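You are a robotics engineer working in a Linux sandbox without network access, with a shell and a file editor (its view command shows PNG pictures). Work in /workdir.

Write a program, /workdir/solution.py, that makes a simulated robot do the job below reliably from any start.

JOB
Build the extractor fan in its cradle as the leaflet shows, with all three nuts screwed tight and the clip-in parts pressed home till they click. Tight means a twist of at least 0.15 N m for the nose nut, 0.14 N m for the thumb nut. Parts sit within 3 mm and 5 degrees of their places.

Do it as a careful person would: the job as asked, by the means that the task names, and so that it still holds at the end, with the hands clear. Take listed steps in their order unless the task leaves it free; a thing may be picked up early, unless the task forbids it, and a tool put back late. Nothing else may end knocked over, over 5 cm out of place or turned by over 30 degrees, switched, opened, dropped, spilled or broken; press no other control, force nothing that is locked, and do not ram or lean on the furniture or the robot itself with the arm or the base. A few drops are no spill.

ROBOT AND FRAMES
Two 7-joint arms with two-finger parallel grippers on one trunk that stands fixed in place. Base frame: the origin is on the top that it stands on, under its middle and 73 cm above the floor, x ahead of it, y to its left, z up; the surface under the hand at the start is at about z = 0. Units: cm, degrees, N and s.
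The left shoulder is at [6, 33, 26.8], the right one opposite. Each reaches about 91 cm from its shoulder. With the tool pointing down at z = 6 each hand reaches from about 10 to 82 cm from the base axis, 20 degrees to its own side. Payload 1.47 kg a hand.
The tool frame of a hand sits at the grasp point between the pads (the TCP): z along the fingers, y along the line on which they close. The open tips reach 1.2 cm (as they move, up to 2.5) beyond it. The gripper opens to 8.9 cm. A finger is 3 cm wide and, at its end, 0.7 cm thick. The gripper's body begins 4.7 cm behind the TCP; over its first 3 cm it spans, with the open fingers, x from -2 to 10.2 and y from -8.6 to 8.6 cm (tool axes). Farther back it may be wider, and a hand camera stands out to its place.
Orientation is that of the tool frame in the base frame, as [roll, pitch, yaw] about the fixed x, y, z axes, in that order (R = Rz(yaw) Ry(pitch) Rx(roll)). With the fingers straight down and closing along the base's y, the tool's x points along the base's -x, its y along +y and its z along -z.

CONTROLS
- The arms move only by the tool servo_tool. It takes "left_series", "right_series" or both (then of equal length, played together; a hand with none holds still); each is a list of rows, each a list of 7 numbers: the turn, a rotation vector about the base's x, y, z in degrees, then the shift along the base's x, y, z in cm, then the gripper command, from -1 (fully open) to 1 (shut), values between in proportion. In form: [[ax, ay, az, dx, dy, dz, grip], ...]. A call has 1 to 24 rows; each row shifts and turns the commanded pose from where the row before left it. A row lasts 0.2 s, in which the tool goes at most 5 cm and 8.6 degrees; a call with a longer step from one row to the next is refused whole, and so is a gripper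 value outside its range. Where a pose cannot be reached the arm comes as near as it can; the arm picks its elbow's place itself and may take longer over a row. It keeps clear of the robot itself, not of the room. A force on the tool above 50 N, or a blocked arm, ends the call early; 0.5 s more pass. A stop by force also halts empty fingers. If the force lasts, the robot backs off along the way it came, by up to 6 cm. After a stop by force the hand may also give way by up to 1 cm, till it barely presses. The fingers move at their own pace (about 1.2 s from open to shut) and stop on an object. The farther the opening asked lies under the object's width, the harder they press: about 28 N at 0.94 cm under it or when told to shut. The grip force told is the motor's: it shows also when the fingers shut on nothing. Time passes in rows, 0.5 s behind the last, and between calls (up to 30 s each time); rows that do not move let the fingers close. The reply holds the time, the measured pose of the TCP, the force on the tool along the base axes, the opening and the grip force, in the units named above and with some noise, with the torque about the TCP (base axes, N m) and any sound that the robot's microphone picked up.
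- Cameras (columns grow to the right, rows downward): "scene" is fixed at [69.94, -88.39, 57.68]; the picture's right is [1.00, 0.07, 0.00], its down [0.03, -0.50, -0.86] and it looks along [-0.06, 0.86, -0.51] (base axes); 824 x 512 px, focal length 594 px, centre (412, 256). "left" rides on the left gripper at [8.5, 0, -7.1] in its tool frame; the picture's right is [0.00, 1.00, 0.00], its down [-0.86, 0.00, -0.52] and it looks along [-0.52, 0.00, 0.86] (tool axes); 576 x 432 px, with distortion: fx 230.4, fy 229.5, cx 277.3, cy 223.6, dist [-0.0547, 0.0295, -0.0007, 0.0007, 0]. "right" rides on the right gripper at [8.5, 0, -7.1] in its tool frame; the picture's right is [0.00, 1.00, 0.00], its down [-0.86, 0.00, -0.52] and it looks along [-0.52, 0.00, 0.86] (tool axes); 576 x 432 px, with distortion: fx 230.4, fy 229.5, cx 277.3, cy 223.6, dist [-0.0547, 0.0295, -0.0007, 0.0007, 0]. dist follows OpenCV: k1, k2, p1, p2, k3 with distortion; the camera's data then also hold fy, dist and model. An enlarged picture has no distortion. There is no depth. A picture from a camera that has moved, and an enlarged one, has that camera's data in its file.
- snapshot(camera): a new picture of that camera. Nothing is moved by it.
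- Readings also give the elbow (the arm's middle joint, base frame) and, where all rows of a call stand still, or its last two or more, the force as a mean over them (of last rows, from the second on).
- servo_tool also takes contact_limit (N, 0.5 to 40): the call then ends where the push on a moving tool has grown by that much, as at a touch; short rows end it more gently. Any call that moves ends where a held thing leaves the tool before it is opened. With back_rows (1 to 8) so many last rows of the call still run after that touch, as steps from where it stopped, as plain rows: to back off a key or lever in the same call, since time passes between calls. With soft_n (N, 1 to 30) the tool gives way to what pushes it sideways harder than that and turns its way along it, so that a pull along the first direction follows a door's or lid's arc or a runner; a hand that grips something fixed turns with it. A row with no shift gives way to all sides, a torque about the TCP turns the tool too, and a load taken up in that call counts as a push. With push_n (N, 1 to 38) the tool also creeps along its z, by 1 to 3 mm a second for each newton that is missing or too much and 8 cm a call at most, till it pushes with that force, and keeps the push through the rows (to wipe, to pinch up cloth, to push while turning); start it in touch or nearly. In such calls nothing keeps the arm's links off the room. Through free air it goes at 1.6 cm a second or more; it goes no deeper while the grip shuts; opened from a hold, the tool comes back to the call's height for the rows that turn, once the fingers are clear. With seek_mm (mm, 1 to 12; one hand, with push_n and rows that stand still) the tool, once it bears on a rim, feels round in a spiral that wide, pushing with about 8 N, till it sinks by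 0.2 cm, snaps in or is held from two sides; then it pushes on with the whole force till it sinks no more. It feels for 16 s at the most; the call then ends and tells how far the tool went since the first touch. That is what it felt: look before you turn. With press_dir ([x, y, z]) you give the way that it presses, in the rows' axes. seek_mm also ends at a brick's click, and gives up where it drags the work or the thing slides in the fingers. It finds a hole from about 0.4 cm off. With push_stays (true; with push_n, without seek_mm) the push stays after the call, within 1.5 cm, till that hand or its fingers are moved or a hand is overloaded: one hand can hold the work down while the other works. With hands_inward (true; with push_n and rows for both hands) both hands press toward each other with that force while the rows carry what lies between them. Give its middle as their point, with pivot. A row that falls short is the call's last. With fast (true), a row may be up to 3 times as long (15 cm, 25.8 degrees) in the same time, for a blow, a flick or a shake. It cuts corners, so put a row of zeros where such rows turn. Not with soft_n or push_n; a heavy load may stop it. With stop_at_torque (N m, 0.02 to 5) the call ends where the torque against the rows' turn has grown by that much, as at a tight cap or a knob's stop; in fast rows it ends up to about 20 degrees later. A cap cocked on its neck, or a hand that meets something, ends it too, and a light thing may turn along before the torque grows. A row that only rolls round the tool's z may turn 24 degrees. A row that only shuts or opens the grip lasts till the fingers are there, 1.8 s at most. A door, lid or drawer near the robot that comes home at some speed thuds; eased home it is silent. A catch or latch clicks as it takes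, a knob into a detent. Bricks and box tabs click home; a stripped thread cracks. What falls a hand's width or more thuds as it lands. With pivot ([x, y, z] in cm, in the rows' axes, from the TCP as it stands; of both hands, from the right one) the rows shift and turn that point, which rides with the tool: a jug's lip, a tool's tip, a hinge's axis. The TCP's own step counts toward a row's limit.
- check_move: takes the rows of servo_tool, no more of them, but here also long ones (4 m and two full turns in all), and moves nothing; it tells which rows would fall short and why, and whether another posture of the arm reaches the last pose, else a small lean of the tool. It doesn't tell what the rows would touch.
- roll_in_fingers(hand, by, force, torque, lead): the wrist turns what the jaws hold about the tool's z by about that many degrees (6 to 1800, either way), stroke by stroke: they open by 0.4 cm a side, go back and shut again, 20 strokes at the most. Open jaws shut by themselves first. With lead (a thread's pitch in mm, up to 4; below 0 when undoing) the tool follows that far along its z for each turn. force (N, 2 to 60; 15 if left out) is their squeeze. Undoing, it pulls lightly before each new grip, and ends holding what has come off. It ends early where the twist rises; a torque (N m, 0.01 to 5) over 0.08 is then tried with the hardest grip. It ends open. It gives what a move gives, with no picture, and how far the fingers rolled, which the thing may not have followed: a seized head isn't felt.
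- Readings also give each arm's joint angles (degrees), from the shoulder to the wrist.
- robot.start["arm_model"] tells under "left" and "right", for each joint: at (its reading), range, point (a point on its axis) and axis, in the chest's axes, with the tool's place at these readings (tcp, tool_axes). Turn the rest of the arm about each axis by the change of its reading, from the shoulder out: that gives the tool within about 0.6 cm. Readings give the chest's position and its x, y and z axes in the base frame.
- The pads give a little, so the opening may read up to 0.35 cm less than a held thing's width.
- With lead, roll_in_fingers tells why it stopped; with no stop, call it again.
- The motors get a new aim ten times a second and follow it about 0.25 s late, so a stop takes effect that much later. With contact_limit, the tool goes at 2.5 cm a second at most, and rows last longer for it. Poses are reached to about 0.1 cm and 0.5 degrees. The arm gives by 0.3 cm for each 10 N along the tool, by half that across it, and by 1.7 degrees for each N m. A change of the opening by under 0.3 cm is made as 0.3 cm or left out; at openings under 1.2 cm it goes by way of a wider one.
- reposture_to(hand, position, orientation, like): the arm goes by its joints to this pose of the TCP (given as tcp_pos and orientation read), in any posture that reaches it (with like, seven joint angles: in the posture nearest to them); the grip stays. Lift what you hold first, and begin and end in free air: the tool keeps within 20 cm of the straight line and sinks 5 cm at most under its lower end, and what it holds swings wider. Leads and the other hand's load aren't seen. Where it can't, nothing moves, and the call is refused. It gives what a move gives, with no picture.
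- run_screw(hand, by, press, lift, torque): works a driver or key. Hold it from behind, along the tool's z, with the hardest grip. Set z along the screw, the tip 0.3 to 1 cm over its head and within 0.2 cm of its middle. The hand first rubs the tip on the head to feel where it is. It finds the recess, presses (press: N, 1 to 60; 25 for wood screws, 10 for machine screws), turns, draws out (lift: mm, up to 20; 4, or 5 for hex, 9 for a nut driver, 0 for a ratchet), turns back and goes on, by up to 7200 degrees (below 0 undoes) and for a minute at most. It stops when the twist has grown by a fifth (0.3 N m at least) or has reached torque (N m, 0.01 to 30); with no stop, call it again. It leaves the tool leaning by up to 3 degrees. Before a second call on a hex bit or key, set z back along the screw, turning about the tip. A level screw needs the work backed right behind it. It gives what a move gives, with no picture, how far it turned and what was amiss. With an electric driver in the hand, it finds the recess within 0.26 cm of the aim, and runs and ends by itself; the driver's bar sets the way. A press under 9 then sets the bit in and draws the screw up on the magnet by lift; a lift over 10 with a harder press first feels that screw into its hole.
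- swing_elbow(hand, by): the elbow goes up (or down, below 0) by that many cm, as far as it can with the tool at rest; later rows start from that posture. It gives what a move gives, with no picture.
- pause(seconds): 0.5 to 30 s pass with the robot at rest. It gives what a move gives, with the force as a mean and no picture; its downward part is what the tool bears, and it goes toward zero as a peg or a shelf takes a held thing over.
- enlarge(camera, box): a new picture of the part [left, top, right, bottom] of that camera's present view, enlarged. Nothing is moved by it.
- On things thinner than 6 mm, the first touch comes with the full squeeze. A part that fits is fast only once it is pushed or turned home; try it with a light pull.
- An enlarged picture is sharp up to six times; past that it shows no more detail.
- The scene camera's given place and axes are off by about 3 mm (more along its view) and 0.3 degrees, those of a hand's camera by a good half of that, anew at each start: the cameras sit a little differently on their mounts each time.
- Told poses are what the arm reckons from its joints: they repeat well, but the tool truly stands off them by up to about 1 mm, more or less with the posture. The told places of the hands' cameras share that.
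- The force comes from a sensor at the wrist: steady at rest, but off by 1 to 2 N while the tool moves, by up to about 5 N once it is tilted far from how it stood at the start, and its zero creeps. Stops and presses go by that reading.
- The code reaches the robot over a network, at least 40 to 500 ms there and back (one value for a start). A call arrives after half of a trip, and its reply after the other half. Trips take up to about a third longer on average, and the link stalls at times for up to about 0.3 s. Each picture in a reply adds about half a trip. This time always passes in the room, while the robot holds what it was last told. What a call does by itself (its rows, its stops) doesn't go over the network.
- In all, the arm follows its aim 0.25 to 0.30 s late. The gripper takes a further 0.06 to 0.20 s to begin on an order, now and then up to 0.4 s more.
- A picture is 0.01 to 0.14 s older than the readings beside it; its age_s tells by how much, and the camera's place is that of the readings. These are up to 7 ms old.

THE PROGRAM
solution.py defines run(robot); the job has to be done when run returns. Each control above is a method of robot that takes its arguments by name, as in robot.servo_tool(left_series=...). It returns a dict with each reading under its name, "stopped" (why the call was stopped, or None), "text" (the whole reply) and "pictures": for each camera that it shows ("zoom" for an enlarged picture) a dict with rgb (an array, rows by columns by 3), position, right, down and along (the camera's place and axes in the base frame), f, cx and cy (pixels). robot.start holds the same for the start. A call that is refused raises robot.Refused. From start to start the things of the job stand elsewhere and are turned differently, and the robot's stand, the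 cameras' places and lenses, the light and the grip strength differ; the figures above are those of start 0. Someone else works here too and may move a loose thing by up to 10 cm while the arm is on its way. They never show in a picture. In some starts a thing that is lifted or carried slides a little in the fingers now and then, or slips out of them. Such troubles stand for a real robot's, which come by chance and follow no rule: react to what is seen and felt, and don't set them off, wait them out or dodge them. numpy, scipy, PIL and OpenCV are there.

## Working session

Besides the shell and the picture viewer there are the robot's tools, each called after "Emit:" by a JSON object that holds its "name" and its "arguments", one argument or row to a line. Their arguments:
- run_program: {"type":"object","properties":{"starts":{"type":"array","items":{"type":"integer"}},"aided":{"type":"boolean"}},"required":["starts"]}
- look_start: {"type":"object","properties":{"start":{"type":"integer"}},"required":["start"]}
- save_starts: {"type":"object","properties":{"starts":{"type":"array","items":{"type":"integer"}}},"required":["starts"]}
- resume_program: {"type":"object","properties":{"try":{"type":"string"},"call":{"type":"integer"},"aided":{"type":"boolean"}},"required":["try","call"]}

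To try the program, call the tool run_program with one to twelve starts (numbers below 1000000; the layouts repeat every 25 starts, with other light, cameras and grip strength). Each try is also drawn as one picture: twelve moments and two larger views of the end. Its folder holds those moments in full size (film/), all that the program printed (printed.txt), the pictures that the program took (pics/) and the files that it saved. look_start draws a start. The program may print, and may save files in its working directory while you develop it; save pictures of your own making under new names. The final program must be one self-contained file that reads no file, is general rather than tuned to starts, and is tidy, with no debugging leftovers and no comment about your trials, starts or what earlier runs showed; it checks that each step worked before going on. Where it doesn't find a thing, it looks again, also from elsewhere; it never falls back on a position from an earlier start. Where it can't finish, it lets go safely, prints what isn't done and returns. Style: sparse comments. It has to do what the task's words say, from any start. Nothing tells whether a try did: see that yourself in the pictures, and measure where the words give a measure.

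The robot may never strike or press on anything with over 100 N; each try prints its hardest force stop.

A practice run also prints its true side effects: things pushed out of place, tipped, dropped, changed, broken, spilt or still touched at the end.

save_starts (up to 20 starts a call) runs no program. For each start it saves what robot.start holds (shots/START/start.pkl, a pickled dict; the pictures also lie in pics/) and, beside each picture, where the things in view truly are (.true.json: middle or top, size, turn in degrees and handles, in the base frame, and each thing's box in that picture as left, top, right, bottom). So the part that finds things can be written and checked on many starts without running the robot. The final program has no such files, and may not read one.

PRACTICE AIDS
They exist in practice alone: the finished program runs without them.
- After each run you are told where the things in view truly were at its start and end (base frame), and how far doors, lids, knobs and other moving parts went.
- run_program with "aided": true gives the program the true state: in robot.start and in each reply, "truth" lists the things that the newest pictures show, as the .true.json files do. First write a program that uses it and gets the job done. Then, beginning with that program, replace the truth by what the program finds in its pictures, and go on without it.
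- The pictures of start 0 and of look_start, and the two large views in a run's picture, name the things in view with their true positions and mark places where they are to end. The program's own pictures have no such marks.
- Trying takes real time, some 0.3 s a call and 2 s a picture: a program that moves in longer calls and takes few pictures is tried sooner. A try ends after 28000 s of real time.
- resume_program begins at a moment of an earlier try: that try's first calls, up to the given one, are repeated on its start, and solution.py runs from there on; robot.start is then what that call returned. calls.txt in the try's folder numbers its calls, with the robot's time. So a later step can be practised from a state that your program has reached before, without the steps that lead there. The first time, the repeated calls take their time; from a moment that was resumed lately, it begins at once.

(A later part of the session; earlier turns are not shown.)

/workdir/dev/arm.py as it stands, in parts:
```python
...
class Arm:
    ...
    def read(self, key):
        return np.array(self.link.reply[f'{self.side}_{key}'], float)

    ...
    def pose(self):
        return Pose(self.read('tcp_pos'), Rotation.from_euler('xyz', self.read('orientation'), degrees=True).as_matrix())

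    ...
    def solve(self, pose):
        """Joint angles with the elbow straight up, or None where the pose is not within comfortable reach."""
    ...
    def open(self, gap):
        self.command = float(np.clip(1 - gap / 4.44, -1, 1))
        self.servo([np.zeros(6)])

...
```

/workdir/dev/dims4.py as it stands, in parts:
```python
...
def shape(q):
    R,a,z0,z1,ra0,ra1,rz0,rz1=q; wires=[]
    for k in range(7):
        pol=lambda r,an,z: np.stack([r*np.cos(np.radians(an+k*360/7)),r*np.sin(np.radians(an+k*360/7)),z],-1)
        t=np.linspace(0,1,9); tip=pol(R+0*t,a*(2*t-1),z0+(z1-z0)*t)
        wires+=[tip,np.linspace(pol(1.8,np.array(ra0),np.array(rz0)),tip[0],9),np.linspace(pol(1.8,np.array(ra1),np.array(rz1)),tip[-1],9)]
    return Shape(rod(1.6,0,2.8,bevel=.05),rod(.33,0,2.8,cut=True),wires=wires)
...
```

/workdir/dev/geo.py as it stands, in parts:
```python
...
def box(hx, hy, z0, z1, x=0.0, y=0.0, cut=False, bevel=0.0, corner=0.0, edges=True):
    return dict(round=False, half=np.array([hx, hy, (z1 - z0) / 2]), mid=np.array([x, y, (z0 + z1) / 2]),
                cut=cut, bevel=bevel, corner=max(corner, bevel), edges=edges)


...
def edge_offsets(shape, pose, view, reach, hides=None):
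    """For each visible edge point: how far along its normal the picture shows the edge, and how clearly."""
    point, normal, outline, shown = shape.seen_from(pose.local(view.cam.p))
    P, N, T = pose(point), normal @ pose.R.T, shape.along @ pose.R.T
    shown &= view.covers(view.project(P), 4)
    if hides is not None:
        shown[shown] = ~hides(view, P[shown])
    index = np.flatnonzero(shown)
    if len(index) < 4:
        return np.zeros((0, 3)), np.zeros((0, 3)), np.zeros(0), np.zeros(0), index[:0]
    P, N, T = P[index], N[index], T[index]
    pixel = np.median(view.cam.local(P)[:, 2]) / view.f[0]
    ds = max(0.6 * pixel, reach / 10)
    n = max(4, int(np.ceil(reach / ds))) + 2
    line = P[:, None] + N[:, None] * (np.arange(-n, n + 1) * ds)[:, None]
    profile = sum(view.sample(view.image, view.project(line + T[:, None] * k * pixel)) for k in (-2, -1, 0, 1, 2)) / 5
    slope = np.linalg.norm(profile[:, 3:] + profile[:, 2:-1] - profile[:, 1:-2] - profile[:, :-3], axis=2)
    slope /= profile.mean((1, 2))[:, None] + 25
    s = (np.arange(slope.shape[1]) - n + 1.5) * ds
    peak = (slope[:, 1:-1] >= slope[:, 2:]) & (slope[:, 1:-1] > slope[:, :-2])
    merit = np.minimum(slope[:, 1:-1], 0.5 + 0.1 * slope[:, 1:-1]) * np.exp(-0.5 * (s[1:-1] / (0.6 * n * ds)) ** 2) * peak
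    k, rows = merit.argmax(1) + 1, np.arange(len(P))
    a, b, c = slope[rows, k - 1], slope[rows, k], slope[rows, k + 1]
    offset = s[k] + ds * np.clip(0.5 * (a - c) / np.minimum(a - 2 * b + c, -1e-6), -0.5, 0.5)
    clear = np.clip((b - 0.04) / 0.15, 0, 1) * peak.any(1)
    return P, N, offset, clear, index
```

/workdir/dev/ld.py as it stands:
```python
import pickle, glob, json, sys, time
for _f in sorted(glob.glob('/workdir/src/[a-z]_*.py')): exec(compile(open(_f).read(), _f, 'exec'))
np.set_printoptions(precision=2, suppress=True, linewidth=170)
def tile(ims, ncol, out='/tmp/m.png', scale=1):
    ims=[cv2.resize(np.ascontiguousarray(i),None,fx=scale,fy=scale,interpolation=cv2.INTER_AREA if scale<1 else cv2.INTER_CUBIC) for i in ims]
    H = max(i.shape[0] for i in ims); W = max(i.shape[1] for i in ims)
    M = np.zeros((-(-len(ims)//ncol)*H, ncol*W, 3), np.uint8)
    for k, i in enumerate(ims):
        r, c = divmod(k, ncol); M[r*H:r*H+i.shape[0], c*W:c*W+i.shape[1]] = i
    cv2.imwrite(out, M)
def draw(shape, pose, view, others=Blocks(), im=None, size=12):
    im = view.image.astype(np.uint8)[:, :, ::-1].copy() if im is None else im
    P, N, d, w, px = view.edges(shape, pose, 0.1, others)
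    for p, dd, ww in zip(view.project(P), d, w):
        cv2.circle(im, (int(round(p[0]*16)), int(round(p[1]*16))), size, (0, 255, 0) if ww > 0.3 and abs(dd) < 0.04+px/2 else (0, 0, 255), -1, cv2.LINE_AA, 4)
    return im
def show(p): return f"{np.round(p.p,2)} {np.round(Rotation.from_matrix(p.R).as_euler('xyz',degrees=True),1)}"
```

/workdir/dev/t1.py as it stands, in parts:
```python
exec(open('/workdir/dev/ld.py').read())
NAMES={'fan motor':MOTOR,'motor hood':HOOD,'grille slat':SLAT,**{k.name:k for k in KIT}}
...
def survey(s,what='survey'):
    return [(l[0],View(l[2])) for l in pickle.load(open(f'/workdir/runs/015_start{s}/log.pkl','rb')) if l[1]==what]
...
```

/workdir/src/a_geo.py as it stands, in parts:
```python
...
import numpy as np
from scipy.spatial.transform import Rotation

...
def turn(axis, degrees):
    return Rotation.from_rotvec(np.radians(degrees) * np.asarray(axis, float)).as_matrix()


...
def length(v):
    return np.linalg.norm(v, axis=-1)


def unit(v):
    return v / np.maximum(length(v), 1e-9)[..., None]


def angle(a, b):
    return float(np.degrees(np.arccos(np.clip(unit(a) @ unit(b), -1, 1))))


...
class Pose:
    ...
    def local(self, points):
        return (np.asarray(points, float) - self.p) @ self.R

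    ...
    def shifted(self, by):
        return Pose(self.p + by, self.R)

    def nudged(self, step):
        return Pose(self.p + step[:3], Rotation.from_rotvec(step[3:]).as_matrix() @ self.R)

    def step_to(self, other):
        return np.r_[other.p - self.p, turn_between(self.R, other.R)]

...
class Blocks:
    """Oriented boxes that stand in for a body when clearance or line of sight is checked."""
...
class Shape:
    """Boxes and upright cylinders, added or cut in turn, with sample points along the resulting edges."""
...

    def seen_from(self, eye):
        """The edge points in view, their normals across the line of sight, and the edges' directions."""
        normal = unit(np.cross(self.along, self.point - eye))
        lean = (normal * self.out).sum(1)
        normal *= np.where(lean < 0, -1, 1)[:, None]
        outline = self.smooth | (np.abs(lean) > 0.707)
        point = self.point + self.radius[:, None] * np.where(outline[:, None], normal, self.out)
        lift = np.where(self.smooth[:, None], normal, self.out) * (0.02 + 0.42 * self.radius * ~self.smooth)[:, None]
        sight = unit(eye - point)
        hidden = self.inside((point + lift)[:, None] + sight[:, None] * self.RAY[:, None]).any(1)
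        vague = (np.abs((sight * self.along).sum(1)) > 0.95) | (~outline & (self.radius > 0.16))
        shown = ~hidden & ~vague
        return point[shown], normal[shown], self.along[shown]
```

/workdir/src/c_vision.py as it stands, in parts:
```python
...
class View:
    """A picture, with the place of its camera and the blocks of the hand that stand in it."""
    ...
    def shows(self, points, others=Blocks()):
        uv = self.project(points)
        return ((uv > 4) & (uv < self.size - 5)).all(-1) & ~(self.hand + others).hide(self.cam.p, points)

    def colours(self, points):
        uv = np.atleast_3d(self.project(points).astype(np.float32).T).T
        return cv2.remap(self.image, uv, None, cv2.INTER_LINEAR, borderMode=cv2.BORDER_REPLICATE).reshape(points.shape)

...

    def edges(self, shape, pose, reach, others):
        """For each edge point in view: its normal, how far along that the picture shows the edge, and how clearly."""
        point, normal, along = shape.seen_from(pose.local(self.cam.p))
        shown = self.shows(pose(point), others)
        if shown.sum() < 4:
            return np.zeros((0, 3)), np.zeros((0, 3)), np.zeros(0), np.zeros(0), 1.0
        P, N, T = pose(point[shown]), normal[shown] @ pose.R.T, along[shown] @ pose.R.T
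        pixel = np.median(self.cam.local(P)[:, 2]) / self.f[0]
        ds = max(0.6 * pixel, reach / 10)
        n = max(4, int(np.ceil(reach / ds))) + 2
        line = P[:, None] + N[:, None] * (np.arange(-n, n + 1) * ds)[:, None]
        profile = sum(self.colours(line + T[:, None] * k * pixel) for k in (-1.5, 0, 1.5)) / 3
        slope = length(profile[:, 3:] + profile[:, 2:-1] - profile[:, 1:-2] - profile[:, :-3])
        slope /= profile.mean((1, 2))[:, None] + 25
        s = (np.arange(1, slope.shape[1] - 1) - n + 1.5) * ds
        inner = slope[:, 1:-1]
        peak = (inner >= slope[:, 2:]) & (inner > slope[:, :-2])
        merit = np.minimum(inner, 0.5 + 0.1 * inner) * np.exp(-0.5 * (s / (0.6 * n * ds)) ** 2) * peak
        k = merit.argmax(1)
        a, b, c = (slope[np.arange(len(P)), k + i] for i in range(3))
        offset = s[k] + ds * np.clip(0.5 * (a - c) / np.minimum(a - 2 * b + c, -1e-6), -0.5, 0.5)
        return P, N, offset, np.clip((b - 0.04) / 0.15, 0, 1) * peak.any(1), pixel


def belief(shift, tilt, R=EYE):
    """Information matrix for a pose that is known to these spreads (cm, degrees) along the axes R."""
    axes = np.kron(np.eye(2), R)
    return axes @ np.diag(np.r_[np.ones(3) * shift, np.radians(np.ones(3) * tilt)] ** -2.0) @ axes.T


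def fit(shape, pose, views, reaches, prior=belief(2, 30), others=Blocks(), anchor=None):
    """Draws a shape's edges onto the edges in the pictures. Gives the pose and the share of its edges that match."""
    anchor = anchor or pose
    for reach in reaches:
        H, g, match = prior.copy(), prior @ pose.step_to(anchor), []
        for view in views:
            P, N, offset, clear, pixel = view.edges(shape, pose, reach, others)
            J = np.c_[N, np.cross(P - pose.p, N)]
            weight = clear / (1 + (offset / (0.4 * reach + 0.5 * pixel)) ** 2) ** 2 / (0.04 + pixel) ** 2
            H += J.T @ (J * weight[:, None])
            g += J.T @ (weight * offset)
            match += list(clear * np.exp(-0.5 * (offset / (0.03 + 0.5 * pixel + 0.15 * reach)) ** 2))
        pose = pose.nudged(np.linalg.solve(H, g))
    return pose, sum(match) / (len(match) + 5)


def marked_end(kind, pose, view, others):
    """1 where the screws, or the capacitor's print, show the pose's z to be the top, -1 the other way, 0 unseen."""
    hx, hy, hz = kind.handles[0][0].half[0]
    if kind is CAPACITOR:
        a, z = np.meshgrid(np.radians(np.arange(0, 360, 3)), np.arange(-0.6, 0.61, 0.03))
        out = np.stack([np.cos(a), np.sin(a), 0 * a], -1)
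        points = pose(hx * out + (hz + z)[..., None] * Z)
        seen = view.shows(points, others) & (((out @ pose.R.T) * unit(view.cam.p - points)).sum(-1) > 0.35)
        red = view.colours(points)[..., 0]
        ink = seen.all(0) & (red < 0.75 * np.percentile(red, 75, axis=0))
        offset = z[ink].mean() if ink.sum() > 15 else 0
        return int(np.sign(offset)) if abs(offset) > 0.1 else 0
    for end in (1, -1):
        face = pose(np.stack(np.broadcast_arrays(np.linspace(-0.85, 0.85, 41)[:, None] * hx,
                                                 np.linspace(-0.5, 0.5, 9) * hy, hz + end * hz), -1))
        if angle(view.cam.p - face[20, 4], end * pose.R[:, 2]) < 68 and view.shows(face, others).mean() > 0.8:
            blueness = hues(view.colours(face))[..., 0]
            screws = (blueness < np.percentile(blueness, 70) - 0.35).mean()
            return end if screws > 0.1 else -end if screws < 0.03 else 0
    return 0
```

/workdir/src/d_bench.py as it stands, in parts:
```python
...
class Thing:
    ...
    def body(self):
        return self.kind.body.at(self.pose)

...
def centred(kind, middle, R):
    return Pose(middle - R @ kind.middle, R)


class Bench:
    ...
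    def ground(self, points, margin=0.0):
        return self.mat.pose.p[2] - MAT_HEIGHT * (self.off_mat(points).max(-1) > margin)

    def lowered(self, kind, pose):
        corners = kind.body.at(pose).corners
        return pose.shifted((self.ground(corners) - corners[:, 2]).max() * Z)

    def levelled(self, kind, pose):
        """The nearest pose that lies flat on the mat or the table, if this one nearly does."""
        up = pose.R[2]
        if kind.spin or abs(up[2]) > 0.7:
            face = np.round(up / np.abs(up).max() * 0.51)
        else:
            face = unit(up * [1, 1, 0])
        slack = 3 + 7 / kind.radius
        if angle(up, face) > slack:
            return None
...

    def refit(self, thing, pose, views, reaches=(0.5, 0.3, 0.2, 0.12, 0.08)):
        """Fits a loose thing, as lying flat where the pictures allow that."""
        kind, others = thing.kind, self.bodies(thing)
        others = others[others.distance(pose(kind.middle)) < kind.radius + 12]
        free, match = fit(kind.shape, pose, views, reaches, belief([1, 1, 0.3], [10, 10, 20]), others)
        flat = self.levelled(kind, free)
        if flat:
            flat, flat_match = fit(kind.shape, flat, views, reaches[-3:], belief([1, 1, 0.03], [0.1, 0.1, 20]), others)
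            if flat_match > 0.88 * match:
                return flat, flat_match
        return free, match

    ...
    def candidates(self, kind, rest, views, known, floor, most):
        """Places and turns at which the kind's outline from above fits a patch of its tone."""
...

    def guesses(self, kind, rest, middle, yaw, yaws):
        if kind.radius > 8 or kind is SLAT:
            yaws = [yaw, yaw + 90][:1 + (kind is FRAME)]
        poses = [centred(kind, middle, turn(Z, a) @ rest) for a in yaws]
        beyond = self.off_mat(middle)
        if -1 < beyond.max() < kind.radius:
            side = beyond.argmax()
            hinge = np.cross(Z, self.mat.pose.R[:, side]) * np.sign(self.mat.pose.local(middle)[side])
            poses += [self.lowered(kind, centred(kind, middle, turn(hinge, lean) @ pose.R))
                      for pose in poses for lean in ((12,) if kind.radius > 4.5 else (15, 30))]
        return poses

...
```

```bash
cd /workdir; python3 - <<'E'
s=open('src/a_geo.py').read()
s=s.replace('''    def seen_from(self, eye):''','''    def underside(self, pose):
        """The lowest point across each edge."""
        return pose(self.point) - np.outer(self.radius * length(self.along @ pose.R[:2].T), Z)

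    def seen_from(self, eye):''')
open('src/a_geo.py','w').write(s)
s=open('src/d_bench.py').read()
a=s.index('    def lowered'); b=s.index('    def refit')
s=s[:a]+'''    def lowered(self, kind, pose):
        points = kind.shape.underside(pose)
        return pose.shifted((self.ground(points) - points[:, 2]).max() * Z)

    def levelled(self, kind, pose):
        """The nearest pose that lies flat on the mat or the table, if this one nearly does."""
        up, middle = pose.R[2], pose(kind.middle)
        face = np.round(up / np.abs(up).max() * 0.51) if kind.spin or abs(up[2]) > 0.7 else unit(up * [1, 1, 0])
        flat = centred(kind, middle, turn(unit(np.cross(pose.R @ face, Z)), angle(up, face)) @ pose.R)
        drop = self.ground(middle, 0.3) - kind.shape.underside(flat)[:, 2].min()
        return flat.shifted(drop * Z) if abs(drop) < 0.45 and angle(up, face) < 3 + 7 / kind.radius else None

'''+s[b:]
open('src/d_bench.py','w').write(s)
E
python3 dev/t2.py 2
```

```text
    front frame 0.75 0.95 [ 49.18 -27.96   1.42] [ -0.   -0.2 169.2]
    front frame 0.75 0.56 [ 49.22 -28.03   1.56] [   0.    -0.8 -100.7]
    front frame 0.32 0.57 [ 51.97 -28.53   1.56] [  0.3   1.1 169. ]
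    front frame 0.32 0.36 [ 52.09 -28.56   1.2 ] [   0.    -0.  -100.8]
    front frame 0.31 0.39 [ 49.77 -24.7    1.29] [  0.   -0.2 169.2]
    front frame 0.31 0.4 [ 49.86 -24.64   1.56] [-0.  -0.5 79.1]
    wiring cover 0.68 0.93 [ 67.37 -27.82   1.23] [0.  0.  8.2]
    wiring cover 0.48 0.41 [ 27.66 -21.4    0.  ] [-0.  -0.  89.7]
    wiring cover 0.47 0.68 [ 67.71 -30.17   1.21] [0.  0.  8.2]
    slat 0.8 0.89 [62.23 27.47  1.84] [ 0.  -1.9 -0.2]
    slat 0.74 0.82 [53.03 27.55  1.84] [ 0.1 11.8 -0.2]
    slat 0.74 0.88 [44.58 27.64  1.84] [ 0.2 -1.9 -0.3]
    slat 0.77 0.79 [59.54 30.64  2.27] [  0.3  86.2 176.6]
    slat 0.63 0.68 [59.36 28.05  2.26] [  0.2  86.2 176.3]
    slat 0.6 0.62 [59.67 32.71  2.26] [  2.6  86.1 178.8]
    slat 0.74 0.82 [53.03 27.55  1.84] [ 0.1 11.8 -0.2]
    slat 0.74 0.88 [44.58 27.64  1.84] [ 0.2 -1.9 -0.3]
    slat 0.71 0.83 [49.18 27.59  1.87] [ 0.1 -8.2 -0.3]
    slat 0.77 0.79 [59.54 30.64  2.27] [  0.3  86.2 176.6]
    slat 0.63 0.68 [59.36 28.05  2.26] [  0.2  86.2 176.3]
    slat 0.6 0.62 [59.67 32.71  2.26] [  2.6  86.1 178.8]
    slat 0.74 0.82 [53.03 27.55  1.84] [ 0.1 11.8 -0.2]
    slat 0.71 0.83 [49.18 27.59  1.87] [ 0.1 -8.2 -0.3]
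    slat 0.61 0.55 [59.04 30.69  1.2 ] [ -0.   -0.  176.4]
    slat 0.77 0.79 [59.54 30.64  2.27] [  0.3  86.2 176.6]
    slat 0.63 0.68 [59.36 28.05  2.26] [  0.2  86.2 176.3]
    slat 0.6 0.62 [59.67 32.71  2.26] [  2.6  86.1 178.8]
    slat 0.74 0.82 [53.03 27.55  1.84] [ 0.1 11.8 -0.2]
    slat 0.61 0.55 [59.04 30.69  1.2 ] [ -0.   -0.  176.4]
    slat 0.58 0.71 [53.3  24.76  1.81] [ 0.2  1.4 -0.3]
    slat 0.77 0.79 [59.54 30.64  2.27] [  0.3  86.2 176.6]
    slat 0.63 0.68 [59.36 28.05  2.26] [  0.2  86.2 176.3]
    slat 0.6 0.62 [59.67 32.71  2.26] [  2.6  86.1 178.8]
    slat 0.61 0.55 [59.04 30.69  1.2 ] [ -0.   -0.  176.4]
    slat 0.47 0.46 [58.89 28.27  1.2 ] [ -0.   -0.  176.2]
    slat 0.46 0.4 [59.24 33.77  1.2 ] [  0.   -0.  176.4]
    slat 0.77 0.79 [59.54 30.64  2.27] [  0.3  86.2 176.6]
    slat 0.63 0.68 [59.36 28.05  2.26] [  0.2  86.2 176.3]
    slat 0.6 0.62 [59.67 32.71  2.26] [  2.6  86.1 178.8]
    impeller 0.66 0.77 [44.37  9.95  1.81] [ 0.   0.1 -1.4]
    impeller 0.66 0.77 [44.37  9.95  1.81] [ 0.1 -0.  50. ]
    impeller 0.3 0.22 [43.03 12.12  1.2 ] [ 0.   0.  23.6]
    impeller 0.3 0.22 [43.03 12.18  1.2 ] [ 0.   0.  13.9]
    impeller 0.27 0.23 [42.57  8.72  1.2 ] [-0.  -0.  23.3]
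    impeller 0.27 0.25 [42.57  8.53  1.27] [-5.2 -0.4 16.2]
    motor 0.59 0.41 [69.77 32.47  0.  ] [-0.   0.  23.5]
    motor 0.59 0.41 [69.79 32.49  0.  ] [ 0.  0. 23.]
    motor 0.51 0.18 [54.79 16.13  1.2 ] [ 0.   0.  70.4]
    motor 0.51 0.17 [54.81 16.08  1.2 ] [-0.   0.  16.7]
    motor 0.51 0.33 [53.24  7.89  0.89] [-1.4  1.8 51.5]
    motor 0.51 0.33 [53.15  7.9   0.92] [ 0.2  2.4 70. ]
    hood 0.78 0.76 [54.83 16.    1.84] [-1.7  3.7 89.6]
    hood 0.78 0.76 [54.83 16.    1.84] [-3.7 -1.7 -0.3]
    hood 0.37 0.23 [52.59  8.12  1.2 ] [ 8.1 -1.2 86.7]
    hood 0.37 0.23 [52.59  8.14  1.23] [ 1.7  8.5 -2.2]
    hood 0.3 0.28 [57.09 15.92  0.66] [10.8  2.6 90. ]
    hood 0.3 0.28 [57.11 15.92  0.66] [-2.7 10.6 -0.3]
    nose nut 0.87 0.69 [53.58  7.56  1.61] [-10.7 -10.6   7.3]
    nose nut 0.29 0.57 [31.11  3.16 -0.  ] [-0.  -0.   0.3]
    nose nut 0.21 0.38 [ 21.89 -18.52  -0.1 ] [ 6.2 -4.3 -0.8]
    thumb nut 0.77 0.67 [57.06 21.26  1.73] [ -0.2 -12.8  -3.4]
    thumb nut 0.74 0.76 [63.37 14.68  1.63] [-1.8 -0.8 -1.1]
    thumb nut 0.47 0.25 [ 56.06 -53.3    0.1 ] [ 1.1  8.  -0.2]
    thumb nut 0.77 0.67 [57.06 21.26  1.73] [ -0.2 -12.8  -3.4]
    thumb nut 0.47 0.25 [ 56.06 -53.3    0.1 ] [ 1.1  8.  -0.2]
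    thumb nut 0.45 0.43 [54.92 -6.26  1.2 ] [ 0.  -0.  -0.2]
    terminal block 0.85 0.9 [ 70.04 -41.85   1.12] [89.  42.1 -1.9]
    terminal block 0.85 0.89 [ 69.99 -44.06   1.17] [ 92.4 -42.1 177.4]
    terminal block 0.25 0.41 [ 67.97 -43.99   1.91] [ 99.2   2.8 177.5]
    terminal block 0.25 0.41 [ 68.04 -41.51   2.17] [ 97.1 -11.1  -0.7]
    terminal block 0.25 0.44 [52.54  7.53  2.  ] [ 90.   -0.  100.3]
    terminal block 0.25 0.52 [52.44  8.08  2.18] [92.1  7.2 74.6]
    capacitor 0.91 0.79 [ 56.58 -42.1    2.11] [90.   0.  61.3]
    capacitor 0.91 0.79 [ 56.58 -42.1    2.11] [90.  -0.  61.2]
    capacitor 0.48 0.58 [ 28.17 -40.78   0.91] [90.  -0.  43.2]
    capacitor 0.48 0.61 [ 28.51 -40.47   0.91] [90.  -0.  21.3]
    capacitor 0.47 0.61 [ 22.34 -37.75   0.2 ] [99.  -0.1 70.2]
    capacitor 0.47 0.59 [ 23.86 -39.22   0.32] [ 84.6  -0.1 168.4]
    timer module 0.67 0.93 [ 36.33 -43.69   1.8 ] [90.   0.  81.4]
    timer module 0.67 0.93 [ 36.33 -43.69   1.8 ] [90.   0.  81.4]
    timer module 0.32 0.39 [ 35.43 -45.52   0.6 ] [90.   0.  83.4]
    timer module 0.32 0.37 [ 36.83 -46.97   1.21] [ 64.5  29.3 149.4]
    timer module 0.28 0.67 [ 69.06 -43.09   0.53] [84.   7.3 88.6]
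    timer module 0.28 0.63 [ 69.93 -44.39   0.43] [ 97.4 -51.5 173.8]
    pilot lens 0.91 0.84 [ 45.69 -41.34   1.2 ] [ 0.   0.  -0.4]
    pilot lens 0.23 0.21 [59.05 37.25 -0.  ] [ 0.  -0.  -1.4]
    pilot lens 0.21 0.48 [62.21 21.74  1.2 ] [ 0.  -0.   0.7]
start 2 8.6 s
   front frame score 0.95 err 0.39 tilt 0/0 at [49.5, -27.9, 3.4]
   wiring cover score 0.93 err 0.24 tilt 0/0 at [67.6, -27.8, 3.0]
   slat score 0.89 err 0.65 tilt 2/0 at [62.3, 27.5, 2.0]
   slat score 0.83 err 0.72 tilt 8/0 at [48.8, 27.5, 2.0]
   slat score 0.82 err 0.63 tilt 12/0 at [53.3, 27.5, 2.0]
   slat score 0.79 err 0.62 tilt 86/90 at [58.8, 30.7, 1.7]
   impeller score 0.77 err 0.68 tilt 0/0 at [44.2, 9.7, 2.6]
   motor score 0.41 err 2.59 tilt 0/24 at [72.3, 33.0, 4.1]
   hood score 0.76 err 0.64 tilt 4/0 at [54.8, 16.0, 2.2]
   nose nut score 0.69 err 0.39 tilt 15/0 at [53.4, 7.5, 2.2]
   thumb nut score 0.76 err 0.43 tilt 2/0 at [63.4, 14.7, 2.1]
   thumb nut score 0.67 err 0.54 tilt 13/0 at [56.7, 21.3, 2.1]
   terminal block score 0.90 err 0.50 tilt 89/90 at [70.1, -42.8, 1.6]
   capacitor score 0.79 err 0.25 tilt 90/90 at [57.9, -42.6, 2.1]
   timer module score 0.93 err 0.47 tilt 90/90 at [38.0, -43.7, 1.8]
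   pilot lens score 0.84 err 0.43 tilt 0/0 at [46.1, -41.2, 2.0]
```

```bash
cd /workdir; python3 - <<'E'
s=open('src/c_vision.py').read()
a=s.index('def fit('); b=s.index('def marked_end')
s=s[:a]+'''def fit(shape, pose, views, reaches, prior, others=Blocks(), anchor=None):
    """Draws a shape's edges onto the edges in the pictures. Gives the pose and the share of its edges that match."""
    anchor = anchor or pose
    for reach in reaches:
        H, g, match = prior.copy(), prior @ pose.step_to(anchor), []
        for view in views:
            P, N, offset, weight, matching = view.edges(shape, pose, reach, others)
            J = np.c_[N, np.cross(P - pose.p, N)]
            H, g, match = H + (J.T * weight) @ J, g + (J.T * weight) @ offset, match + list(matching)
        pose = pose.nudged(np.linalg.solve(H, g))
    return pose, sum(match) / (len(match) + 5)


def fit_camera(pose, views, others):
    """From views of the housing with the hand turned different ways: its pose, and how the camera sits askew."""
    told, skew = [view.cam for view in views], np.zeros(6)
    level = Pose([*pose.p[:2], PLATE_HEIGHT], turn(Z, pose.yaw))
    prior = block_diag(belief([1, 1, 0.01], [0.3, 0.3, 5]), belief(0.2, 0.2))
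    for reach in (0.8, 0.6, 0.4, 0.3, 0.2, 0.12, 0.08, 0.08):
        H, g = prior.copy(), prior @ np.r_[pose.step_to(level), -skew]
        for view in views:
            P, N, offset, weight, _ = view.edges(HOUSING.shape, pose, reach, others)
            J = np.c_[N, np.cross(P - pose.p, N), -N @ view.cam.R, -np.cross(P - view.cam.p, N) @ view.cam.R]
            H, g = H + (J.T * weight) @ J, g + (J.T * weight) @ offset
        step = np.linalg.solve(H, g)
        pose, skew = pose.nudged(step[:6]), skew + step[6:]
        for view, cam in zip(views, told):
            view.cam = cam * Pose().nudged(skew)
    return pose, Pose().nudged(skew)


'''+s[b:]
s=s.replace('''"""For each edge point in view: its normal, how far along that the picture shows the edge, and how clearly."""''',
'''"""Edge points in view, their normals, how far along those the picture shows the edge, weight and match."""''')
s=s.replace("np.zeros(0), np.zeros(0), 1.0","np.zeros(0), np.zeros(0), np.zeros(0)")
s=s.replace('''        return P, N, offset, np.clip((b - 0.04) / 0.15, 0, 1) * peak.any(1), pixel
''','''        clear = np.clip((b - 0.04) / 0.15, 0, 1) * peak.any(1)
        weight = clear / (1 + (offset / (0.4 * reach + 0.5 * pixel)) ** 2) ** 2 / (0.04 + pixel) ** 2
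        return P, N, offset, weight, clear * np.exp(-0.5 * (offset / (0.03 + 0.5 * pixel + 0.15 * reach)) ** 2)
''')
open('src/c_vision.py','w').write(s)
s=open('src/a_geo.py').read()
s=s.replace("from scipy.spatial","from scipy.linalg import block_diag\nfrom scipy.spatial")
open('src/a_geo.py','w').write(s)
s=open('dev/ld.py').read()
s=s.replace("P, N, d, w, px = view","P, N, d, _, w = view").replace("if ww > 0.3 and abs(dd) < 0.04+px/2","if ww > 0.4")
open('dev/ld.py','w').write(s)
s=open('src/d_bench.py').read()
s=s.replace('''    def guesses(''','''    def find_housing(self, views):
        results = []
        for _, middle, yaw, _ in self.candidates(HOUSING, UPRIGHT, views, Blocks(), PLATE_HEIGHT - 5.8, 4):
            for shift, back in product((-1, 0, 1), (0, 180)):
                pose = centred(HOUSING, middle + shift * X, turn(Z, yaw + back))
                results.append(fit(HOUSING.shape, pose, views, (1.2, 0.9, 0.6, 0.4, 0.3, 0.2), belief([2, 2, 0.2], [1, 1, 5])))
        return max(results, key=lambda r: r[1], default=(None, 0))

    def guesses(''')
open('src/d_bench.py','w').write(s)
E
cat > dev/t3.py <<'E'
exec(open('/workdir/dev/t1.py').read().split("if __name__")[0])
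CAL={}
for s in range(12):
    st=pickle.load(open(f'/workdir/shots/{s}/start.pkl','rb')); b=Bench(); t0=time.time()
    H,m=b.find_housing([View(st['pictures'][c]) for c in('left','right')])
    print(s,show(H),round(m,2),round(time.time()-t0,1),end=' | ')
    for side in('left','right'):
        V=[v for a,v in survey(s,'housing') if a==side]
        p,skew=fit_camera(H,V,Blocks()); m=fit(HOUSING.shape,p,V,[.08],belief(.01,.01))[1]
        print(side[0],np.round(p.p,2),round(p.yaw,2),np.round(skew.p,2),round(m,2),end=' '); CAL[s,side]=(p.p,p.R,skew.p,skew.R)
    print()
pickle.dump(CAL,open('/workdir/dev/cal.pkl','wb'))
E
python3 dev/t3.py
```

```text
0 [55.85 -7.55  6.99] [ 0.  -0.3 -0.3] 0.58 2.6 | l [55.43 -7.46  7.1 ] 0.21 [-0.05  0.08  0.23] 0.48 r [55.55 -7.63  7.1 ] -0.0 [0.18 0.19 0.22] 0.6 
1 [55.46 -7.64  6.64] [-0.3 -0.5 -0.3] 0.72 2.6 | l [55.27 -7.47  7.1 ] 0.17 [-0.05 -0.13 -0.11] 0.92 r [55.23 -7.57  7.1 ] 0.13 [ 0.12  0.07 -0.01] 0.92 
2 [55.47 -7.38  7.34] [ 0.4 -0.3  0. ] 0.76 2.6 | l [55.36 -7.48  7.09] -0.09 [ 0.09 -0.1  -0.22] 0.91 r [55.26 -7.48  7.1 ] 0.3 [-0.13 -0.28  0.25] 0.91 
3 [55.17 -7.43  6.96] [ 0.9 -0.6  0.2] 0.69 2.6 | l [55.25 -7.6   7.09] -0.17 [ 0.22  0.06 -0.34] 0.9 r [55.32 -7.46  7.1 ] 0.03 [ 0.04 -0.09 -0.02] 0.92 
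4 [50.28 -7.43  7.15] [0.1 0.  0.1] 0.85 2.6 | l [50.4  -7.4   7.11] 0.17 [ 0.05  0.   -0.05] 0.91 r [50.19 -7.49  7.1 ] 0.02 [ 0.01 -0.1   0.27] 0.92 
5 [55.26 -7.38  7.04] [0.1 0.4 0.2] 0.81 2.7 | l [55.37 -7.51  7.11] 0.05 [ 0.01 -0.11 -0.02] 0.91 r [55.18 -7.53  7.1 ] -0.15 [-0.1   0.03 -0.45] 0.84 
6 [55.32 -7.55  7.15] [ 0.2 -0.2  0.1] 0.84 2.6 | l [55.22 -7.5   7.1 ] 0.02 [ 0.13 -0.04 -0.19] 0.91 r [55.39 -7.58  7.11] 0.2 [-0.01 -0.09  0.36] 0.92 
7 [55.32 -7.65  6.96] [-0.2  0.2  0. ] 0.83 2.5 | l [55.31 -7.58  7.09] -0.27 [ 0.16 -0.05 -0.19] 0.91 r [55.22 -7.45  7.1 ] 0.08 [ 0.07 -0.05 -0.35] 0.92 
8 [55.46 -7.43  7.23] [-0.1 -0.2  0.1] 0.84 2.5 | l [55.22 -7.47  7.1 ] 0.08 [-0.08 -0.23  0.14] 0.91 r [55.37 -7.56  7.11] 0.12 [-0.12 -0.14  0.11] 0.93 
9 [55.16 -7.6   7.31] [0.2 0.1 0.2] 0.78 2.6 | l [55.28 -7.56  7.09] 0.08 [ 0.08 -0.03  0.34] 0.92 r [55.28 -7.41  7.1 ] -0.12 [ 0.13 -0.03  0.05] 0.9 
10 [ 50.06 -12.47   7.35] [0.1 0.2 0.1] 0.84 2.6 | l [ 50.2  -12.5    7.11] 0.08 [ 0.15 -0.08 -0.01] 0.93 r [ 50.26 -12.57   7.11] -0.12 [-0.05 -0.01  0.29] 0.91 
11 [55.39 -7.58  7.12] [ 0.1 -0.7  0.2] 0.75 2.6 | l [55.27 -7.45  7.1 ] 0.07 [0.02 0.   0.  ] 0.92 r [55.35 -7.51  7.1 ] 0.14 [-0.04 -0.25 -0.13] 0.92 
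```

```bash
cd /workdir; cat > dev/t4.py <<'E'
exec(open('/workdir/dev/t1.py').read().split("if __name__")[0])
ims=[]
for side in('left','right'):
    V=[v for a,v in survey(0,'housing') if a==side]
    p,skew=fit_camera(Pose([55.85,-7.55,6.99]),V,Blocks()); print(show(p),show(skew))
    ims+=[draw(HOUSING.shape,p,v) for v in V]
tile(ims,3)
E
python3 dev/t4.py
```

```text
[55.39 -7.44  7.1 ] [-0.3  0.   0.4] [0.01 0.06 0.12] [ 0.2 -0.1 -0.1]
[55.51 -7.62  7.1 ] [0.5 0.8 0. ] [0.17 0.26 0.17] [ 0.8 -0.1 -0.2]
```

View /tmp/m.png

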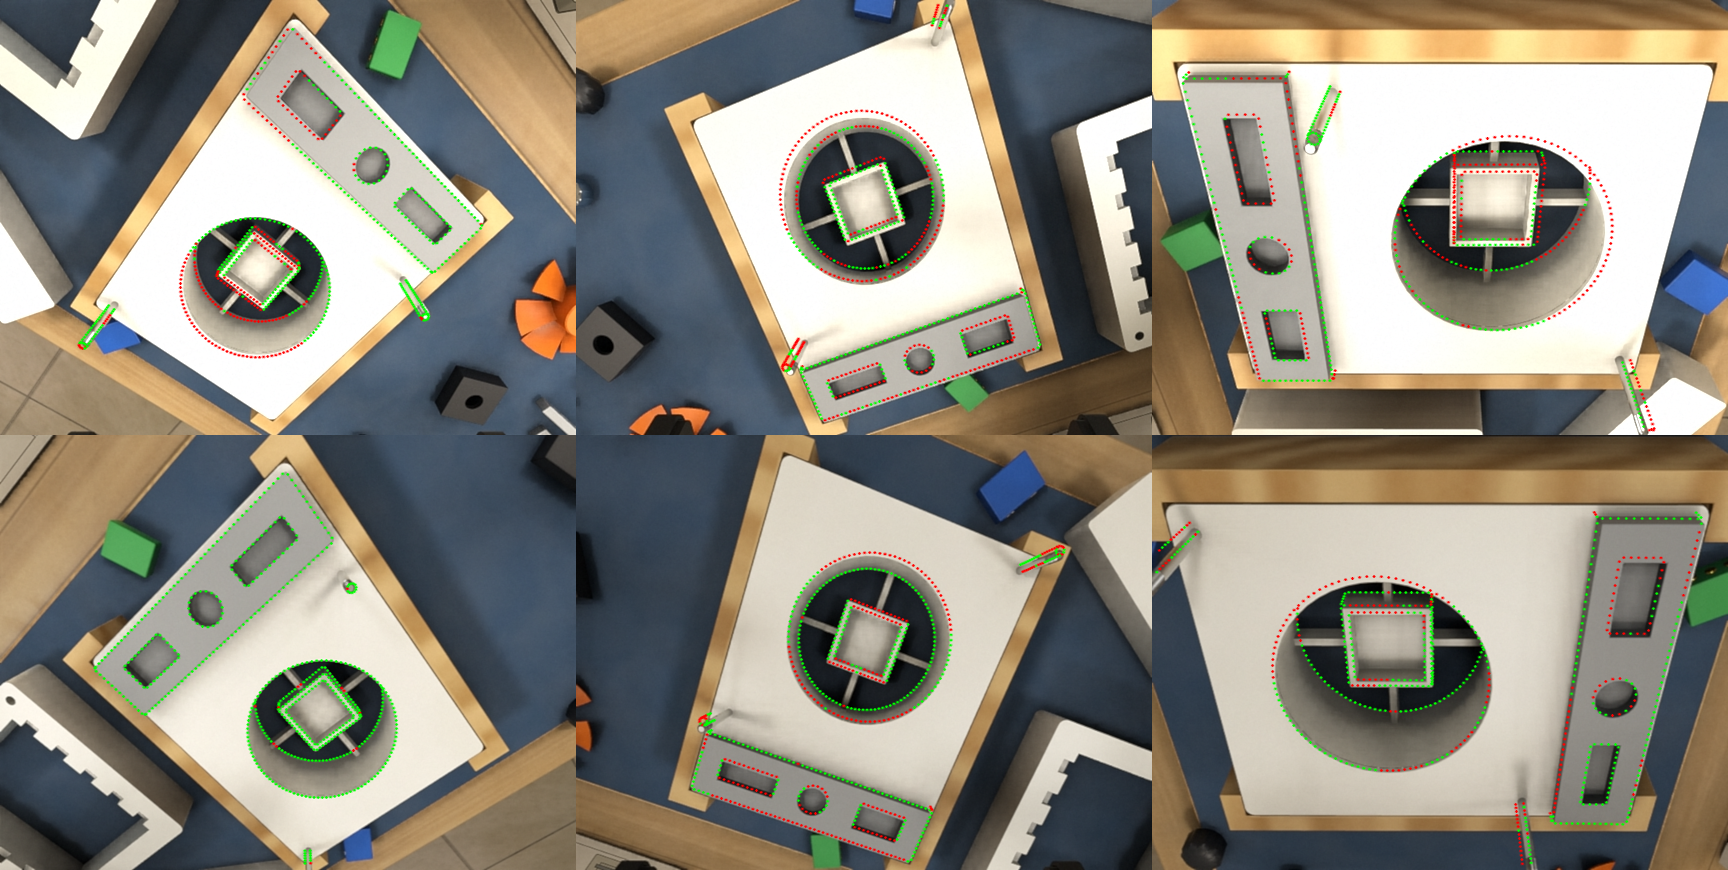

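```bash
cd /workdir; python3 - <<'E'
s=open('src/c_vision.py').read()
a=s.index('    def edges('); b=s.index('def belief')
s=s[:a]+'''    def profiles(self, shape, pose, reach, others):
        """Edge points in view, their normals, and the picture's contrast at distances s along those."""
        point, normal, along = shape.seen_from(pose.local(self.cam.p))
        shown = self.shows(pose(point), others)
        P, N, T = pose(point[shown]), normal[shown] @ pose.R.T, along[shown] @ pose.R.T
        if len(P) < 4:
            return P[:0], N[:0], np.arange(5.0), np.zeros((0, 5)), 1.0
        pixel = np.median(self.cam.local(P)[:, 2]) / self.f[0]
        ds = max(0.6 * pixel, reach / 10)
        n = max(4, int(np.ceil(reach / ds))) + 2
        line = P[:, None] + N[:, None] * (np.arange(-n, n + 1) * ds)[:, None]
        colour = sum(self.colours(line + T[:, None] * k * pixel) for k in (-1.5, 0, 1.5)) / 3
        slope = length(colour[:, 3:] + colour[:, 2:-1] - colour[:, 1:-2] - colour[:, :-3])
        return P, N, (np.arange(2 * n - 2) - n + 1.5) * ds, slope / (colour.mean((1, 2))[:, None] + 25), pixel

    def edges(self, shape, pose, reach, others):
        """Edge points in view, their normals, how far along those the picture shows the edge, weight and match."""
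        P, N, s, slope, pixel = self.profiles(shape, pose, reach, others)
        inner = slope[:, 1:-1]
        peak = (inner >= slope[:, 2:]) & (inner > slope[:, :-2])
        k = (np.minimum(inner, 0.5 + 0.1 * inner) * np.exp(-(s[1:-1] / s[-1]) ** 2) * peak).argmax(1)
        a, b, c = (slope[np.arange(len(P)), k + i] for i in range(3))
        offset = s[k + 1] + (s[1] - s[0]) * np.clip(0.5 * (a - c) / np.minimum(a - 2 * b + c, -1e-6), -0.5, 0.5)
        clear = np.clip((b - 0.04) / 0.15, 0, 1) * peak.any(1)
        weight = clear / (1 + (offset / (0.4 * reach + 0.5 * pixel)) ** 2) ** 2 / (0.04 + pixel) ** 2
        return P, N, offset, weight, clear * np.exp(-0.5 * (offset / (0.03 + 0.5 * pixel + 0.15 * reach)) ** 2)


'''+s[b:]
s=s.replace('''def fit(shape''','''def slide(shape, pose, views, reach, others=Blocks(), plane=EYE[:2]):
    """Tries all shifts within reach in a plane and takes the one that puts the most contrast under the edges."""
    steps = np.array([(a, b) for a, b in product(range(-10, 11), repeat=2) if a * a + b * b <= 104])
    shifts, votes = steps @ plane * reach / 10, 0
    for view in views:
        _, N, s, slope, _ = view.profiles(shape, pose, reach, others)
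        k = np.clip(np.round((N @ shifts.T - s[0]) / (s[1] - s[0])), 0, len(s) - 1).astype(int)
        votes = votes + np.take_along_axis(np.tanh(slope / 0.4), k, 1).sum(0)
    return pose.shifted(shifts[np.argmax(votes * (1 - 0.005 * length(steps)))])


def fit(shape''')
s=s.replace('''    for reach in (0.8, 0.6, 0.4, 0.3, 0.2, 0.12, 0.08, 0.08):
''','''    pose = slide(HOUSING.shape, level, views, 1.2, others)
    for reach in (0.6, 0.6, 0.5, 0.4, 0.3, 0.3, 0.2, 0.12, 0.08, 0.08):
''')
open('src/c_vision.py','w').write(s)
s=open('src/d_bench.py').read()
s=s.replace('''            for shift, back in product((-1, 0, 1), (0, 180)):
                pose = centred(HOUSING, middle + shift * X, turn(Z, yaw + back))
                results.append(fit(HOUSING.shape, pose, views, (1.2, 0.9, 0.6, 0.4, 0.3, 0.2), belief([2, 2, 0.2], [1, 1, 5])))
''','''            for back in (0, 180):
                pose = slide(HOUSING.shape, centred(HOUSING, middle, turn(Z, yaw + back)), views, 2.5)
                results.append(fit(HOUSING.shape, pose, views, (0.8, 0.6, 0.4, 0.3), belief([2, 2, 0.05], [0.3, 0.3, 5])))
''')
open('src/d_bench.py','w').write(s)
E
python3 dev/t3.py; cat > dev/t4.py <<'E'
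exec(open('/workdir/dev/t1.py').read().split("if __name__")[0])
R=[]
for s in range(6):
  for side in('left','right'):
    V=[v for a,v in survey(s,'housing') if a==side]
    p,skew=fit_camera(Pose([55.3-5*(s==4),-7.5,7.1]),V,Blocks())
    for v in V:
        P,N,d,w,m=v.edges(Shape(box(10.5,8,-.3,0,x=-2.5,corner=.5),step=.3),p,.5,HOUSING.body[2:5].at(p))
        L=p.local(P); n=N@p.R; top=L[:,2]>-.1
        R.append([np.median((d/np.abs(n[:,:2]).max(1))[top&q]) if (top&q).sum()>10 else np.nan for q in (L[:,0]>7.9,L[:,0]<-12.9,L[:,1]>7.9,L[:,1]<-7.9)])
print(np.array(R)[:12].T, np.nanmedian(R,0))
E
python3 dev/t4.py
```

```text
0 [55.55 -7.52  7.05] [-0.1 -1.4  0. ] 0.6 2.1 | l [55.16 -7.49  7.09] 0.02 [-0.1  -0.09 -0.27] 0.9 r [55.4  -7.56  7.1 ] 0.01 [ 0.07 -0.3   0.07] 0.91 
1 [55.27 -7.66  6.9 ] [-0.  -0.2 -0. ] 0.72 2.1 | l [55.27 -7.47  7.1 ] 0.18 [-0.05 -0.13 -0.11] 0.92 r [55.23 -7.57  7.1 ] 0.13 [ 0.12  0.07 -0.01] 0.92 
2 [55.48 -7.39  7.24] [0.3 0.  0. ] 0.79 2.0 | l [55.36 -7.48  7.09] -0.1 [ 0.08 -0.1  -0.23] 0.91 r [55.26 -7.48  7.1 ] 0.29 [-0.13 -0.28  0.25] 0.91 
3 [55.19 -7.43  7.07] [ 0.5 -0.7  0.1] 0.71 2.0 | l [55.25 -7.6   7.09] -0.17 [ 0.22  0.06 -0.34] 0.9 r [55.32 -7.46  7.1 ] 0.03 [ 0.04 -0.09 -0.02] 0.93 
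4 [50.28 -7.44  7.13] [ 0.1 -0.   0.1] 0.87 2.0 | l [50.4  -7.4   7.11] 0.17 [ 0.05  0.   -0.05] 0.92 r [50.19 -7.49  7.1 ] 0.03 [ 0.01 -0.1   0.27] 0.92 
5 [55.25 -7.36  7.07] [0.1 0.3 0.3] 0.83 2.1 | l [55.37 -7.51  7.11] 0.05 [ 0.01 -0.11 -0.02] 0.91 r [55.17 -7.54  7.1 ] -0.18 [-0.1   0.02 -0.46] 0.84 
6 [55.33 -7.56  7.14] [ 0.1 -0.2  0.1] 0.86 2.1 | l [55.22 -7.5   7.1 ] 0.01 [ 0.13 -0.04 -0.19] 0.91 r [55.39 -7.58  7.11] 0.2 [-0.01 -0.09  0.36] 0.92 
7 [55.31 -7.64  7.  ] [-0.1  0.1  0. ] 0.85 2.1 | l [55.31 -7.58  7.09] -0.27 [ 0.16 -0.05 -0.19] 0.91 r [55.22 -7.45  7.1 ] 0.08 [ 0.07 -0.06 -0.35] 0.92 
8 [55.48 -7.43  7.19] [-0.1 -0.2  0.1] 0.87 2.1 | l [55.22 -7.47  7.1 ] 0.08 [-0.08 -0.23  0.13] 0.91 r [55.37 -7.56  7.11] 0.12 [-0.12 -0.14  0.11] 0.93 
9 [55.2  -7.61  7.25] [0.1 0.1 0.2] 0.8 2.2 | l [55.28 -7.56  7.09] 0.09 [ 0.08 -0.03  0.34] 0.92 r [55.28 -7.41  7.1 ] -0.12 [ 0.13 -0.03  0.05] 0.91 
10 [ 50.09 -12.48   7.29] [0.1 0.2 0.1] 0.86 1.9 | l [ 50.2  -12.5    7.11] 0.08 [ 0.15 -0.08 -0.01] 0.93 r [ 50.26 -12.57   7.11] -0.12 [-0.05 -0.01  0.29] 0.92 
11 [55.45 -7.58  7.11] [ 0.1 -0.2  0.2] 0.78 2.0 | l [55.27 -7.45  7.1 ] 0.06 [0.02 0.01 0.  ] 0.92 r [55.35 -7.51  7.1 ] 0.13 [-0.04 -0.25 -0.13] 0.92 
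[[ 0.03  0.    0.02  0.02 -0.    0.   -0.01 -0.01  0.    0.02 -0.   -0.  ]
 [-0.    0.01 -0.01 -0.01 -0.   -0.   -0.01 -0.01 -0.01  0.01 -0.01 -0.01]
 [-0.03 -0.03  0.01 -0.03 -0.02 -0.05 -0.04 -0.04 -0.02 -0.03 -0.03 -0.04]
 [ 0.   -0.02 -0.04 -0.03 -0.03 -0.01 -0.02 -0.03 -0.03 -0.02 -0.04 -0.02]] [-0.   -0.01 -0.03 -0.03]
```

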